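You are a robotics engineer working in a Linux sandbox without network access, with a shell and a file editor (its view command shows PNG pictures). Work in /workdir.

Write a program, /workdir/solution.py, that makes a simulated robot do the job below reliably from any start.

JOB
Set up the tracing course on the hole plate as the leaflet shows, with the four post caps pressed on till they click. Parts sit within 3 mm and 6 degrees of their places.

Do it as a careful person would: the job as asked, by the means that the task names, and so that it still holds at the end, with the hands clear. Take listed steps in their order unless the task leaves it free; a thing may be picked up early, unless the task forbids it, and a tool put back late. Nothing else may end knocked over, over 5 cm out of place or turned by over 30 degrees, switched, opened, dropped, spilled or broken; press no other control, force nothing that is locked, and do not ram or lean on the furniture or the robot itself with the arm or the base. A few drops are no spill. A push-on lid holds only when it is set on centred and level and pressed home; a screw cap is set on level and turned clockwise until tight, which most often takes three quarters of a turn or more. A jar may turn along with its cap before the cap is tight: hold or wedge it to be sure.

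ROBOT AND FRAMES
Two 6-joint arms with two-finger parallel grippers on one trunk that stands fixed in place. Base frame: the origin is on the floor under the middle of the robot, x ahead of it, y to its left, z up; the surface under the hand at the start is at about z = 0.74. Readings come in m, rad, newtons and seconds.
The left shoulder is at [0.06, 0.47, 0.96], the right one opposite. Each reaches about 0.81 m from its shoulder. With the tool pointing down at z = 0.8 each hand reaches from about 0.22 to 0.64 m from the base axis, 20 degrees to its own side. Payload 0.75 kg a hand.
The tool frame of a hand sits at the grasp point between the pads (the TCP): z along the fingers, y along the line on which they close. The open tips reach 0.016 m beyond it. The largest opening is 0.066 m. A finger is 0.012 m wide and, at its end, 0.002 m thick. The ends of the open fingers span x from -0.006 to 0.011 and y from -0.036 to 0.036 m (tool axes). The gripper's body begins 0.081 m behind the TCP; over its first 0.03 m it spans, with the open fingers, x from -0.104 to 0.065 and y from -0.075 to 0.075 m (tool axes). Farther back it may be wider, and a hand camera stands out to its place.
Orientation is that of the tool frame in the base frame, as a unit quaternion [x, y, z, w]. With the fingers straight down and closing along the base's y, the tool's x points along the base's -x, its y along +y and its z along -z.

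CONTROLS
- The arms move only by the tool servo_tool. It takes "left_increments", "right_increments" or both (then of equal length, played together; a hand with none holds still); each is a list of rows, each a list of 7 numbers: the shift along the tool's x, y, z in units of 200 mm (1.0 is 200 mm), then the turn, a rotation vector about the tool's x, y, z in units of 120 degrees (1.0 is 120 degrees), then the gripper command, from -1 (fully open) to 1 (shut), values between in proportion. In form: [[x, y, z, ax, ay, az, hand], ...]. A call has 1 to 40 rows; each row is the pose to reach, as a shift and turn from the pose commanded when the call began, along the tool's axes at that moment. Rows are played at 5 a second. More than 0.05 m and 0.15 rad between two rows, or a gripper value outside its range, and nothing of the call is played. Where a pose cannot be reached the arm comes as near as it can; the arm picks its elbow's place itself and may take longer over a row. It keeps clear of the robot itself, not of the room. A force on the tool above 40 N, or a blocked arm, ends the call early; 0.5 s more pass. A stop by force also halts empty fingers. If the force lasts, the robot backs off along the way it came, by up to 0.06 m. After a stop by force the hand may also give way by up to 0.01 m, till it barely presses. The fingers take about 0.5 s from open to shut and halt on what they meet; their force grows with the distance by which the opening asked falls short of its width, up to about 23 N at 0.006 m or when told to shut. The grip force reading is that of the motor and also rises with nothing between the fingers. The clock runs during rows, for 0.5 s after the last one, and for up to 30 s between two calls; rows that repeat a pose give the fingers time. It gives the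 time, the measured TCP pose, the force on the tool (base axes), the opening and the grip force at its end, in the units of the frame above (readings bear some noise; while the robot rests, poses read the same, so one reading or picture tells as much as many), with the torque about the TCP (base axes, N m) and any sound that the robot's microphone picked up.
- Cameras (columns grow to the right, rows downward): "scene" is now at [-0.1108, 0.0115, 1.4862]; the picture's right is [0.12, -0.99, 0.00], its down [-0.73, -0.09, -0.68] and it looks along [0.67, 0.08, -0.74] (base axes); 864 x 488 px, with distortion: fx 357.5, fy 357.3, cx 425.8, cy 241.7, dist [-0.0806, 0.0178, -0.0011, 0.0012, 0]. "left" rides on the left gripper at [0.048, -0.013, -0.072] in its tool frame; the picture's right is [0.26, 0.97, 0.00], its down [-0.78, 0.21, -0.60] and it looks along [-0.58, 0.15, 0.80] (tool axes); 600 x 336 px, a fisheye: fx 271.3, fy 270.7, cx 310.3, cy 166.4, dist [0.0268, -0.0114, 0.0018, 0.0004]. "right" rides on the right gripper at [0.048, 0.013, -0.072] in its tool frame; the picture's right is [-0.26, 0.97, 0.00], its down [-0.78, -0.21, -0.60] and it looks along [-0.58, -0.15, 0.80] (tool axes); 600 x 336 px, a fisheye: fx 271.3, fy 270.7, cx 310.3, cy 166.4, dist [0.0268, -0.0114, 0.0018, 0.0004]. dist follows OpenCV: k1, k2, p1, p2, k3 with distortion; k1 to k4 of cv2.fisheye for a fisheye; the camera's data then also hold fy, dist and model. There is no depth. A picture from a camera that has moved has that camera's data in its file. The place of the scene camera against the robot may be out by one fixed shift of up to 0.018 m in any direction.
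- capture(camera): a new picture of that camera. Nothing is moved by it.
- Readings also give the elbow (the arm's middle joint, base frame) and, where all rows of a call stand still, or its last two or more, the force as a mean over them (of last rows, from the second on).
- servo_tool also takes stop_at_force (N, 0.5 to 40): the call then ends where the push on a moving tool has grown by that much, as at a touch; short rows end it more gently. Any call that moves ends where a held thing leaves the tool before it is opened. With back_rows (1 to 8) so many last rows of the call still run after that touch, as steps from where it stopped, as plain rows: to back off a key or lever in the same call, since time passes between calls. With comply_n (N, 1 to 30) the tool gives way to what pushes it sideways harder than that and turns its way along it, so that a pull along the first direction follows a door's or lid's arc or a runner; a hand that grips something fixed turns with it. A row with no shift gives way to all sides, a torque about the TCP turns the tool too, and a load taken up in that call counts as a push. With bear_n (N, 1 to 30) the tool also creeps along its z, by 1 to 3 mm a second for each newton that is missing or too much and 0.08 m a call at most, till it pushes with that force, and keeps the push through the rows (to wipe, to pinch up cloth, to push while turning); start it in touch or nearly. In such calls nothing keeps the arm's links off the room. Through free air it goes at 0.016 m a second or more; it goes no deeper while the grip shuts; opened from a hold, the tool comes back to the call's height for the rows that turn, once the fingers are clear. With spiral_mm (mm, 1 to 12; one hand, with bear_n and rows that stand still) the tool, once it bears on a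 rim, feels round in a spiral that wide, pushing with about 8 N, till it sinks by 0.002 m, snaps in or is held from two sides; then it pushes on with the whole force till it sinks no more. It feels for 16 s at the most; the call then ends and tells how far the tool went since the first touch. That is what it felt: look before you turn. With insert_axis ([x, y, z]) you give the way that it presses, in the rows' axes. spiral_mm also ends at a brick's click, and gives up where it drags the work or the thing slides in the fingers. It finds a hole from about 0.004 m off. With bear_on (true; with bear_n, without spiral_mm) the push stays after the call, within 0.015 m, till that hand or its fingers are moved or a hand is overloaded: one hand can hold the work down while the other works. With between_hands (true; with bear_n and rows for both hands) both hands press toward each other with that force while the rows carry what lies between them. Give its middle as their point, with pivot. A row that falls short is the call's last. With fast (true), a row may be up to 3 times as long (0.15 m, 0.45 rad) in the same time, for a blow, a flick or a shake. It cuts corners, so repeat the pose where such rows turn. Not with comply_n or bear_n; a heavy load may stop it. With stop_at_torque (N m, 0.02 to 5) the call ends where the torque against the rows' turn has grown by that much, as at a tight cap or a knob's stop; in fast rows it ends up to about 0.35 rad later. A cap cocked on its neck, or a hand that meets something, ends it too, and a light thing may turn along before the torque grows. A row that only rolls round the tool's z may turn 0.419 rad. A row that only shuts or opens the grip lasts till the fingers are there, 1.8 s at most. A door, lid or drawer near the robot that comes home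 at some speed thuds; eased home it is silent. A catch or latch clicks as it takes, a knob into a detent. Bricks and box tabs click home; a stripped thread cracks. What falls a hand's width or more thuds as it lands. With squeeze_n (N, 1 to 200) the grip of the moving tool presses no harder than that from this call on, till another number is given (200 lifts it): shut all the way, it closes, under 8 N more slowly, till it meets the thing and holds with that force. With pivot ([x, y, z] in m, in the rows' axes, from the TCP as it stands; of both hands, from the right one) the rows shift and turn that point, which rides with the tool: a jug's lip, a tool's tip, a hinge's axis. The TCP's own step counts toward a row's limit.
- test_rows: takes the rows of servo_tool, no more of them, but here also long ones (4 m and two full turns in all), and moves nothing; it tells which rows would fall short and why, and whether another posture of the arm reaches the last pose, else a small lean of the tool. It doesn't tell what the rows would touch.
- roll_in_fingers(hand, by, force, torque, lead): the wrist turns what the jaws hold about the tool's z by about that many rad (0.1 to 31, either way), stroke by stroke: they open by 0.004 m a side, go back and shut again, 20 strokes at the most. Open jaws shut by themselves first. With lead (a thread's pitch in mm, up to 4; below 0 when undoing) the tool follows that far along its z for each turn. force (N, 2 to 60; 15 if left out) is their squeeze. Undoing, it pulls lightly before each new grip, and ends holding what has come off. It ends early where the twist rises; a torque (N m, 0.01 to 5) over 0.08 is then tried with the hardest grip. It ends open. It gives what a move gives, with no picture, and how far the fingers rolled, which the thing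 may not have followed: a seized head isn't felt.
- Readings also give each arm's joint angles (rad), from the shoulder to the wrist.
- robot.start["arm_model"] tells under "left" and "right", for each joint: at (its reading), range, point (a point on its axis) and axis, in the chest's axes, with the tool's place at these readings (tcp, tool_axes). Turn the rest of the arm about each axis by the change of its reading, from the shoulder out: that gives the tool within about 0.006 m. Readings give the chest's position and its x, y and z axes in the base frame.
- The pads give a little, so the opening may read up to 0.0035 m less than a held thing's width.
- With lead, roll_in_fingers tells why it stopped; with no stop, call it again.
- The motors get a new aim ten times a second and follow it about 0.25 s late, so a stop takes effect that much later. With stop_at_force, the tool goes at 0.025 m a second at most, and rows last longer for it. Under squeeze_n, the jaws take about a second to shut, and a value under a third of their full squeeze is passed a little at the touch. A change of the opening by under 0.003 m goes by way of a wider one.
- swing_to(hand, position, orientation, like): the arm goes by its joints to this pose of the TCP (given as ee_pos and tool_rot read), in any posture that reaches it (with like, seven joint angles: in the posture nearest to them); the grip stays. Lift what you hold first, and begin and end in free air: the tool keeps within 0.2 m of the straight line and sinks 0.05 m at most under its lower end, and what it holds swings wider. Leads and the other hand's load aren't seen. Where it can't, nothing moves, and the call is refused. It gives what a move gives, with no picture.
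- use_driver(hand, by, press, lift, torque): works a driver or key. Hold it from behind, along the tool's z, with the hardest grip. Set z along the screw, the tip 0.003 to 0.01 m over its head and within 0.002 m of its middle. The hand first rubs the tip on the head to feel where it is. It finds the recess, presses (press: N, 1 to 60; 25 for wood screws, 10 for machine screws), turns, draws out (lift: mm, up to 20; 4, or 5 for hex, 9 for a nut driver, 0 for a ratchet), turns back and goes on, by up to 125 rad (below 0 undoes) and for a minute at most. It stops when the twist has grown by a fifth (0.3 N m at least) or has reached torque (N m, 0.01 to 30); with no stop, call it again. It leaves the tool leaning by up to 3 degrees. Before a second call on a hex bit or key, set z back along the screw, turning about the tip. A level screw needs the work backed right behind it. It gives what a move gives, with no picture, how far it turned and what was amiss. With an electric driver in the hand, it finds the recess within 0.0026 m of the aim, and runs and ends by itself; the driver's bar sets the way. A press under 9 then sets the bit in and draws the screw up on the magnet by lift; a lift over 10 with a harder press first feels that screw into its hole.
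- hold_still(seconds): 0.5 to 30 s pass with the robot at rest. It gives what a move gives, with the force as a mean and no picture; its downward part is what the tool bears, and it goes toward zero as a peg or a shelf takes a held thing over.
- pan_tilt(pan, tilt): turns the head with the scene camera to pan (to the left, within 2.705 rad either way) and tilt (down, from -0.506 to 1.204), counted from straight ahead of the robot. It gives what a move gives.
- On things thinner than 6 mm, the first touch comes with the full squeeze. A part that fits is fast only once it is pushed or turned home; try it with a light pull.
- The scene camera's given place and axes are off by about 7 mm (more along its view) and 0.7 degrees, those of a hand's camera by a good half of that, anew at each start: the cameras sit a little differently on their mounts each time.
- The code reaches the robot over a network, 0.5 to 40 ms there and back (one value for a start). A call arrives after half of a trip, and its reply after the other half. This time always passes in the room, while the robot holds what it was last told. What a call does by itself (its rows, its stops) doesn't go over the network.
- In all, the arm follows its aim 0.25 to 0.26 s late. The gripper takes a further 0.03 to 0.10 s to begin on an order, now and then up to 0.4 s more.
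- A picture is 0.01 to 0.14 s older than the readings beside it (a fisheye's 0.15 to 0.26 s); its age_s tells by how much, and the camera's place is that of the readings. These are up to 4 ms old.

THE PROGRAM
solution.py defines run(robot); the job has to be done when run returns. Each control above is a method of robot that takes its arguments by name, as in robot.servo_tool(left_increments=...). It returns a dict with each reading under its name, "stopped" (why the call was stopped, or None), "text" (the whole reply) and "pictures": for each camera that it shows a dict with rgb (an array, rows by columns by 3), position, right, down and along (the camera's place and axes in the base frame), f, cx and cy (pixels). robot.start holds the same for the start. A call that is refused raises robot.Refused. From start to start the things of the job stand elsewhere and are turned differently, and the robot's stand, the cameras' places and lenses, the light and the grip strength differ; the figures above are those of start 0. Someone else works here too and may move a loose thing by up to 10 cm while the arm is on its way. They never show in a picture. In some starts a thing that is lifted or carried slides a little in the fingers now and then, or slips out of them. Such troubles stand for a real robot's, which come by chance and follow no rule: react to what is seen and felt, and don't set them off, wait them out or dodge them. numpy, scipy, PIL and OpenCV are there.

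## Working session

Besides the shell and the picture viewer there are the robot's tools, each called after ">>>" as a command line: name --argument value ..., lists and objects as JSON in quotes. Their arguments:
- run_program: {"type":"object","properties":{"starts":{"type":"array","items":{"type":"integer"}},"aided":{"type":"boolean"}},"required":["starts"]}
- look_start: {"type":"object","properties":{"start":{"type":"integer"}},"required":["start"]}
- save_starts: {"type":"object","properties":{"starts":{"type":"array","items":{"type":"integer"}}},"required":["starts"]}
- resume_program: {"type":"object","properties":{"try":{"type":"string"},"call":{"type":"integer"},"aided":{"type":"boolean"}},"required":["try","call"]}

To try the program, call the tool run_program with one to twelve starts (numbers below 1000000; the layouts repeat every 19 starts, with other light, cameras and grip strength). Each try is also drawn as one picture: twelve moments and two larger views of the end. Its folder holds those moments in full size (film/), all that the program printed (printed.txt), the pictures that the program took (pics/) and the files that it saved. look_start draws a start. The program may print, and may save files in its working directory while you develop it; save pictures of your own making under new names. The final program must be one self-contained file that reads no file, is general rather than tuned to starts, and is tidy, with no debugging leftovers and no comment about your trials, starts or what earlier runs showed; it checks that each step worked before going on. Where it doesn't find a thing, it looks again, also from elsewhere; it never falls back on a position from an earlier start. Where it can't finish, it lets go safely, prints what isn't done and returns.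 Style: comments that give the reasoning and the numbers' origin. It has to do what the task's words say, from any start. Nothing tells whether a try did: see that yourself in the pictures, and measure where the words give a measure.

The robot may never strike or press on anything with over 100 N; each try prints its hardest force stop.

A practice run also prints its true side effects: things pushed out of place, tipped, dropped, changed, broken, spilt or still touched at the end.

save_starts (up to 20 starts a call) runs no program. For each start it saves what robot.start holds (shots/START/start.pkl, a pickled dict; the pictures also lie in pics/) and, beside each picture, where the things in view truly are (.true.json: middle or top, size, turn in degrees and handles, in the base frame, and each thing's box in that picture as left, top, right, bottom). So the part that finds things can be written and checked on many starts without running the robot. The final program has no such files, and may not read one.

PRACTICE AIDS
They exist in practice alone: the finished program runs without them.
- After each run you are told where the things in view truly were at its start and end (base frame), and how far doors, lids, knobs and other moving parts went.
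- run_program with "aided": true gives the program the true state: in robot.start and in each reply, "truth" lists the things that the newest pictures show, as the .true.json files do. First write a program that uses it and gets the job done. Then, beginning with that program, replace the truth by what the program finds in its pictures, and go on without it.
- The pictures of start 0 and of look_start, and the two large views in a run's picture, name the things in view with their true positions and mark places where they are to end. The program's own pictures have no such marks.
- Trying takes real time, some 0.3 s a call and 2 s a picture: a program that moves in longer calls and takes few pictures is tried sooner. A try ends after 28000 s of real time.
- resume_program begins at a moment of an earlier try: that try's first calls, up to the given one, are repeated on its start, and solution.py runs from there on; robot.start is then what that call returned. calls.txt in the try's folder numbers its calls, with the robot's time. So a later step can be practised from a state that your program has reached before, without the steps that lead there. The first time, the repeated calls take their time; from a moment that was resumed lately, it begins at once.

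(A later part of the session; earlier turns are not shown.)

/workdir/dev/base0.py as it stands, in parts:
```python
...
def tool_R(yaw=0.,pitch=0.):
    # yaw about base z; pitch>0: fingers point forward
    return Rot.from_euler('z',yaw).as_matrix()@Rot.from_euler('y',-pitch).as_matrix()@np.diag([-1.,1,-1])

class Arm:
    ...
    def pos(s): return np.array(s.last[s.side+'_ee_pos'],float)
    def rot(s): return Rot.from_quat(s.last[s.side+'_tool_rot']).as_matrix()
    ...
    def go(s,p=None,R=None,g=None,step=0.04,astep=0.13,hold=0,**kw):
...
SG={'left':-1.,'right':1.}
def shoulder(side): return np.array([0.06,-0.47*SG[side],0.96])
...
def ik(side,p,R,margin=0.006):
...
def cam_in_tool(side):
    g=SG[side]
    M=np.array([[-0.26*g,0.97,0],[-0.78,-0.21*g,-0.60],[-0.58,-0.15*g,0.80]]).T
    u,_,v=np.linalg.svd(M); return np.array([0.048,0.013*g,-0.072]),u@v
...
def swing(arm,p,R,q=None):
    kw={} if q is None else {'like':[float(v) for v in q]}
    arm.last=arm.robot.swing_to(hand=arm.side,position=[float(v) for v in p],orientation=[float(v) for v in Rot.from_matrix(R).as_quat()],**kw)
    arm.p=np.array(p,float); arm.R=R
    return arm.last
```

View /tmp/g.png

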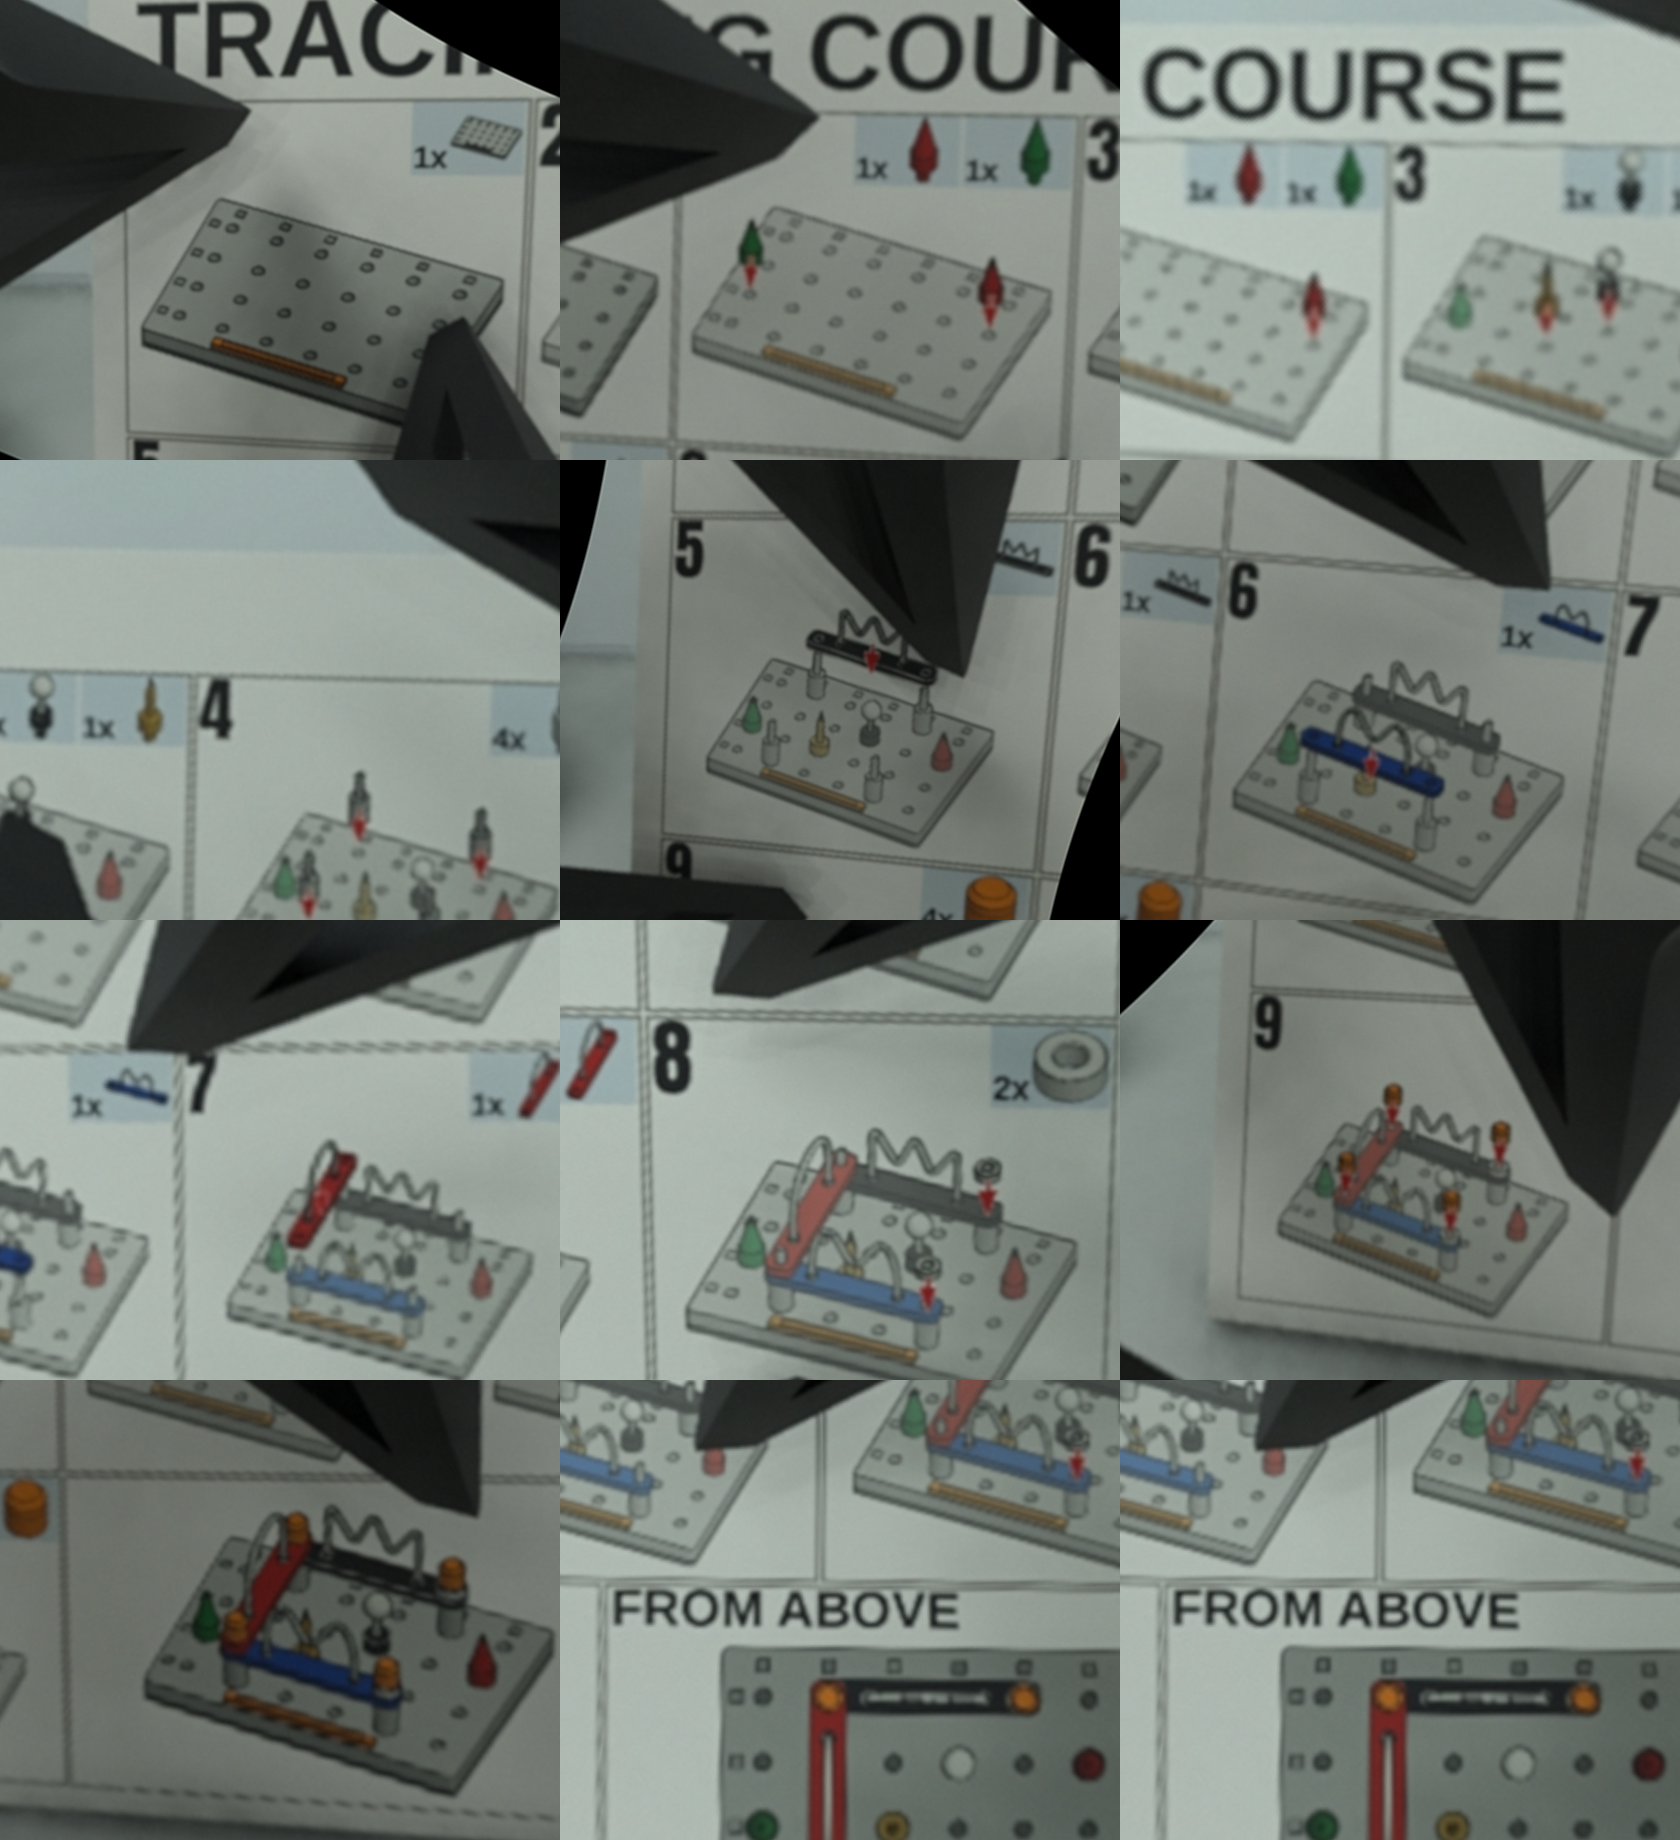

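```bash
cd /workdir/dev && cat >> base0.py <<'EOF'
def radial_R(side,p,tilt,dyaw=0.):
    d=np.asarray(p)[:2]-shoulder(side)[:2]
    return tool_R(np.arctan2(d[1],d[0])+dyaw,tilt)
EOF
cat > e2.py <<'EOF'
def run(robot):
    A={s:Arm(robot,s) for s in SG}
    out=[]; rng=np.random.default_rng(0)
    def home(s):
        p=np.array([0.3,-0.38*SG[s],1.05]); R=tool_R(0.3*SG[s]); swing(A[s],p,R,ik(s,p,R))
    home('left'); home('right')
    def shot(s,p,R,tag):
        if ik(s,p,R,0.012) is None: print('no',tag,p); return
        a=A[s]; a.go(p,R,hold=1)
        c=robot.capture(camera=s); out.append(dict(side=s,tag=tag,read=a.last,pic=c['pictures'][s],cmd=(a.p,a.R)))
        print(len(out)-1,s,tag,np.round(p,3),np.round((a.pos()-p)*1000,1),np.round(np.degrees(Rot.from_matrix(a.rot()@R.T).as_rotvec()),1),a.last[s+'_contact_force'],a.last['stopped'])
    def near(s,t,tilt,dyaw,back,tag):
        R=radial_R(s,t,tilt,dyaw); c,C=cam_in_tool(s); p=np.array(t)-(R@C)[:,2]*back
        a=A[s]; z=max(0.88,p[2]); a.go([a.p[0],a.p[1],max(z,a.p[2])]); 
        if ik(s,p,R,0.012) is None: print('no',tag,p); return
        a.go([p[0],p[1],z],R); shot(s,p,R,tag)
    for s in ('right','left'):
        n=0
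        while n<22:
            t=np.array([0.481,0.005,0.76])+rng.uniform(-0.05,0.05,3)*[1,1,0]
            R=radial_R(s,t,rng.uniform(-0.1,0.6),rng.uniform(-0.8,0.8)); c,C=cam_in_tool(s); p=t-(R@C)[:,2]*rng.uniform(0.07,0.2)
            if ik(s,p,R,0.012) is None or p[2]<0.85: continue
            shot(s,p,R,'plate'); n+=1
        if s=='right':
            near(s,[0.565,-0.255,0.81],0.5,-0.3,0.05,'post')
            near(s,[0.565,-0.305,0.81],0.0,0,0.04,'post')
            near(s,[0.405,-0.255,0.775],0.5,0,0.06,'cap')
            near(s,[0.405,-0.255,0.775],-0.3,0,0.04,'cap')
            near(s,[0.417,-0.404,0.79],0.55,-0.2,0.05,'teach')
            near(s,[0.331,-0.178,0.78],0.55,0,0.05,'cone')
            near(s,[0.641,-0.12,0.79],0.55,0.5,0.09,'ball')
            near(s,[0.48,-0.28,0.76],-0.3,0,0.15,'board')
        else:
            near(s,[0.421,0.266,0.80],0.5,0.5,0.08,'contour')
            near(s,[0.475,0.268,0.80],-0.2,0.5,0.10,'contour')
            near(s,[0.475,0.268,0.80],0.3,-0.9,0.11,'contour')
            near(s,[0.353,0.265,0.765],0.45,0.5,0.07,'ring')
            near(s,[0.354,0.229,0.765],-0.3,0.5,0.04,'ring')
            near(s,[0.45,0.27,0.76],-0.3,0,0.2,'board')
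        a=A[s]; a.go([a.p[0],a.p[1],0.95]); home(s)
    pickle.dump(out,open('out.pkl','wb'))
EOF
cat base0.py e2.py > ../solution.py
```

```text
(no output)
```

>>> run_program --starts '[2]'

```text
start 2: the program ran to its end; ended at 142 s after 150 calls; force stops 0; side effects: none; picture: runs/005_start2/film.png
truly, at the start (base frame, m): hole plate middle [0.481, 0.005, 0.753], turned -98.0 degrees; start cone middle [0.63, -0.185, 0.769], turned -139.0 degrees; gauge ball middle [0.641, -0.12, 0.773], turned 104.0 degrees; teach point middle [0.417, -0.404, 0.775], turned -93.0 degrees; finish cone middle [0.331, -0.178, 0.769], turned -169.0 degrees; course post middle [0.565, -0.205, 0.784], turned -90.0 degrees; course post middle [0.565, -0.255, 0.784], turned -90.0 degrees; course post middle [0.565, -0.305, 0.784], turned -90.0 degrees; course post middle [0.565, -0.355, 0.784], turned -90.0 degrees; wave contour middle [0.53, 0.269, 0.801], turned -88.0 degrees; zigzag contour middle [0.421, 0.266, 0.803], turned -88.0 degrees; arch contour middle [0.475, 0.268, 0.806], turned -88.0 degrees; spacer ring middle [0.352, 0.299, 0.766], turned -88.0 degrees; spacer ring middle [0.354, 0.229, 0.766], turned -88.0 degrees; post cap middle [0.405, -0.205, 0.771], turned -90.0 degrees; post cap middle [0.405, -0.255, 0.771], turned -90.0 degrees
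truly, at the end (base frame, m): hole plate middle [0.481, 0.005, 0.753], turned -98.0 degrees; start cone middle [0.63, -0.185, 0.769], turned -139.0 degrees; gauge ball middle [0.641, -0.12, 0.773], turned 104.0 degrees; teach point middle [0.417, -0.404, 0.775], turned -93.0 degrees; finish cone middle [0.331, -0.178, 0.769], turned -169.0 degrees; course post middle [0.565, -0.205, 0.784], turned -90.0 degrees; course post middle [0.565, -0.255, 0.784], turned -90.0 degrees; course post middle [0.565, -0.305, 0.784], turned -90.0 degrees; course post middle [0.565, -0.355, 0.784], turned -90.0 degrees; wave contour middle [0.53, 0.269, 0.801], turned -88.0 degrees; zigzag contour middle [0.421, 0.266, 0.803], turned -88.0 degrees; arch contour middle [0.475, 0.268, 0.806], turned -88.0 degrees; spacer ring middle [0.352, 0.299, 0.766], turned -88.0 degrees; spacer ring middle [0.354, 0.229, 0.766], turned -88.0 degrees; post cap middle [0.405, -0.205, 0.771], turned -90.0 degrees; post cap middle [0.405, -0.255, 0.771], turned -90.0 degrees
2, 9.0, 1.1] None
31 left plate [0.444 0.089 0.892] [ -6.    3.7 -16.4] [1.6 1.4 0.2] [-4.9, 4.0, -0.8] None
32 left plate [0.408 0.018 0.87 ] [ -3.8   4.7 -12.3] [ 1.2  1.  -0.4] [-8.8, 13.1, -0.6] None
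33 left plate [0.357 0.009 0.883] [ -0.4   4.1 -22.4] [ 2.   1.4 -0.1] [9.5, -12.7, -1.5] None
34 left plate [0.41  0.083 0.86 ] [ -3.4   2.7 -19.4] [1.7 1.6 0.4] [7.9, -8.9, -2.9] None
35 left plate [0.365 0.057 0.872] [ -3.2   2.3 -18.3] [ 1.5  1.3 -0.2] [6.3, -9.3, -2.1] None
36 left plate [0.36  0.085 0.897] [ -3.8   0.9 -16.8] [1.5 1.1 0.1] [5.1, -8.8, -2.1] None
37 left plate [0.41  0.145 0.865] [ -3.1   2.7 -13.4] [1.2 1.2 0.1] [5.6, -4.5, -0.5] None
38 left plate [0.419 0.102 0.874] [-4.2  5.7 -9.6] [ 1.   1.1 -0. ] [-7.5, 7.5, -0.3] None
39 left plate [0.398 0.099 0.867] [ -4.5   2.2 -17. ] [1.6 1.2 0. ] [6.8, -7.9, -2.5] None
40 left plate [0.388 0.072 0.854] [-3.8  5.5 -9.7] [ 1.1  1.  -0.1] [-6.7, 9.1, 0.5] None
41 left plate [0.406 0.139 0.865] [ -2.7   1.2 -16.3] [1.4 1.5 0.2] [6.1, -7.8, -1.8] None
42 left plate [ 0.387 -0.033  0.879] [ -1.5   4.6 -12.9] [ 1.4  0.9 -0.1] [-9.2, 15.2, -2.0] None
43 left plate [0.401 0.134 0.89 ] [ -3.3   0.4 -16.1] [1.4 1.4 0.2] [7.6, -8.2, -1.9] None
44 left plate [0.471 0.089 0.864] [ -6.8   1.4 -10.2] [ 1.   1.3 -0.6] [-12.0, 11.5, -0.6] None
45 left plate [0.404 0.051 0.86 ] [ -2.8   4.3 -19.9] [ 1.6  1.7 -0.4] [9.0, -10.4, -2.2] None
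46 left plate [0.397 0.129 0.877] [ -4.    2.5 -14.1] [1.4 1.4 0.3] [7.3, -6.8, -2.0] None
47 left plate [0.422 0.078 0.856] [-6.2  7.5 -9.6] [ 1.   1.1 -0.3] [-5.8, 7.5, 0.7] None
48 left plate [0.427 0.022 0.85 ] [ -3.    4.8 -11.3] [1.1 1.4 0.5] [-9.5, 12.0, 1.3] None
49 left plate [0.414 0.171 0.85 ] [ -2.5   4.  -13.7] [1.2 1.4 0.1] [6.7, -5.5, -2.5] None
50 left plate [0.413 0.015 0.872] [ -4.1   4.6 -11.7] [ 1.1  1.2 -0.4] [-8.5, 11.0, 0.5] None
51 left plate [0.407 0.044 0.856] [ -5.6   3.2 -10.2] [ 1.2  1.1 -0. ] [-9.7, 11.6, 0.0] None
52 left contour [0.349 0.255 0.834] [-0.3  0.3 -1.6] [ 0.5  0.2 -0.1] [-0.1, -1.7, 4.3] None
53 left contour [0.435 0.251 0.89 ] [-7.1  2.7 -8. ] [ 0.8  1.  -0. ] [-7.9, 3.9, 0.0] None
54 left contour [0.44  0.349 0.865] [-0.2 -0.1 -2.6] [ 0.1  0.3 -0. ] [1.6, -0.9, 2.6] None
55 left ring [0.291 0.261 0.798] [ 0.3  0.9 -1. ] [0.1 0.2 0.1] [2.0, -0.3, 3.6] None
56 left ring [0.34  0.225 0.802] [-1.5  1.7 -4.6] [ 0.3  0.1 -0.3] [0.8, -0.5, 2.8] None
57 left board [0.38  0.272 0.947] [-3.9  2.  -5.8] [0.8 1.1 0.3] [-7.1, 4.7, -0.6] None
```

```bash
cd /workdir/dev && head -31 ../runs/005_start2/printed.txt; cat > show.py <<'EOF'
import sys,pickle,cv2,numpy as np
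def grid(ims,n,scale=1.,out='/tmp/g.png'):
    ims=list(ims); ims+=[ims[0]*0]*(-len(ims)%n)
    g=np.vstack([np.hstack(ims[i:i+n]) for i in range(0,len(ims),n)])
    if scale!=1: g=cv2.resize(g,None,fx=scale,fy=scale,interpolation=cv2.INTER_CUBIC if scale>1 else cv2.INTER_AREA)
    cv2.imwrite(out,g)
def lab(im,t):
    im=np.ascontiguousarray(im); cv2.putText(im,str(t),(5,18),0,0.55,(0,255,255),1); return im
EOF
python3 -c "
from show import *
o=pickle.load(open('../runs/005_start2/out.pkl','rb'))
grid([lab(o[k]['pic']['rgb'][::-1,::-1,::-1],k) for k in range(22,30)],2,1.4)
grid([lab(o[k]['pic']['rgb'][::-1,::-1,::-1],k) for k in [52,53,54,55,56,57,0,1]],2,1.4,'/tmp/h.png')
"
```

```text
0 right plate [ 0.442 -0.102  0.92 ] [ -3.7  -2.8 -11.6] [-1.   1.1 -0.6] [-10.3, -10.1, -1.8] None
1 right plate [ 0.476 -0.118  0.871] [-1.9 -1.7 -5.9] [-0.8  0.5 -0.3] [2.8, 1.5, 3.0] None
2 right plate [ 0.403 -0.072  0.885] [ -3.3  -2.3 -21.2] [-1.6  1.6  0.2] [7.7, 8.4, -1.2] None
3 right plate [ 0.351 -0.064  0.853] [ -2.1  -3.8 -17.4] [-1.6  1.2 -0.2] [5.4, 7.4, -3.8] None
4 right plate [ 0.38  -0.035  0.916] [-5.4 -1.8 -9.8] [-1.5  0.8 -0.3] [-8.4, -11.9, -1.3] None
5 right plate [ 0.381 -0.064  0.894] [ -4.4  -1.7 -17.6] [-1.8  1.4  0.1] [5.9, 9.8, -1.2] None
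6 right plate [ 0.419 -0.078  0.869] [-2.7 -0.9 -5.9] [-0.4  0.6  0.4] [1.3, -0.5, 1.7] None
7 right plate [ 0.384 -0.034  0.877] [ -4.2  -3.9 -11.2] [-1.3  1.1  0.6] [-6.6, -8.2, 0.2] None
8 right plate [ 0.445 -0.083  0.865] [ -2.   -5.9 -12. ] [-1.1  1.1 -0.6] [-8.5, -8.9, -0.1] None
9 right plate [ 0.463 -0.089  0.863] [ -3.9  -1.3 -12.3] [-1.   1.2 -0.4] [0.1, 1.7, 0.8] None
10 right plate [0.361 0.016 0.893] [ -4.   -5.8 -10.9] [-1.4  0.7  0.2] [-6.4, -12.0, -1.3] None
11 right plate [ 0.349 -0.011  0.861] [ -2.6  -4.3 -20. ] [-2.1  1.2  0. ] [6.2, 10.9, -2.7] None
12 right plate [ 0.41  -0.035  0.898] [ -3.1  -3.8 -10.3] [-1.3  0.9 -0.4] [-10.5, -12.2, -1.5] None
13 right plate [ 0.392 -0.089  0.873] [ -3.8  -3.  -17.4] [-1.6  1.5  0.2] [6.1, 8.3, -2.4] None
14 right plate [ 0.307 -0.103  0.851] [  0.   -4.9 -11.4] [-1.6  1.2  0.1] [4.3, 5.7, -2.7] None
15 right plate [ 0.411 -0.056  0.855] [ -5.5  -4.8 -11.3] [-1.4  1.   0. ] [-7.1, -7.3, 0.2] None
16 right plate [ 0.442 -0.116  0.863] [ -3.9  -3.  -18.5] [-1.5  1.7 -0.3] [7.9, 6.7, -1.5] None
17 right plate [ 0.426 -0.068  0.864] [ -3.3  -5.6 -10.4] [-0.8  1.1  0.1] [-8.8, -10.9, 0.1] None
18 right plate [ 0.409 -0.089  0.851] [ -4.5  -1.8 -16.5] [-1.6  1.7  0.3] [6.0, 8.3, -2.8] None
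19 right plate [0.382 0.031 0.858] [ -1.7  -4.6 -12.9] [-1.3  1.   0.3] [-6.0, -13.0, 0.4] None
20 right plate [ 0.403 -0.015  0.888] [ -4.   -3.1 -11.6] [-1.5  0.8 -0.2] [-10.2, -12.6, -2.0] None
21 right plate [ 0.426 -0.057  0.859] [ -2.9  -3.1 -21.6] [-1.8  1.6  0.5] [10.9, 12.3, -1.8] None
22 right post [ 0.52  -0.252  0.831] [-1.5 -0.  -4.1] [-0.3  0.6  0.4] [1.9, 0.8, 2.8] None
23 right post [ 0.541 -0.306  0.842] [-2.4 -0.3 -4. ] [-0.2  0.3 -0.1] [1.0, 0.7, 2.3] None
24 right cap [ 0.355 -0.276  0.801] [ 0.9 -1.6  5.5] [-0.1  0.5  0.2] [-0.2, 0.5, 2.0] None
25 right cap [ 0.391 -0.257  0.812] [ 0.8 -0.6  3.8] [-0.2  0.4  0.4] [1.8, 1.2, 2.8] None
26 right teach [ 0.372 -0.396  0.809] [ 2.5 -1.2  6.9] [ 0.3  0.2 -0. ] [1.3, 0.1, 2.0] None
27 right cone [ 0.294 -0.206  0.799] [ 2.8 -1.7  6.4] [ 0.1  0.3 -0.1] [1.3, 0.7, 2.6] None
28 right ball [ 0.588 -0.184  0.824] [-1.3  0.1  2.4] [-0.1  0.8  0.2] [1.3, 1.2, 3.1] None
29 right board [ 0.427 -0.279  0.9  ] [ 1.2 -2.2 -6.9] [-0.5  1.7  0.2] [8.6, 5.4, -1.7] None
30 left plate [0.396 0.042 0.863] [ -3.1   7.5 -10.5] [1.2 0.9 0. ] [-7.2, 9.0, 1.1] None
```

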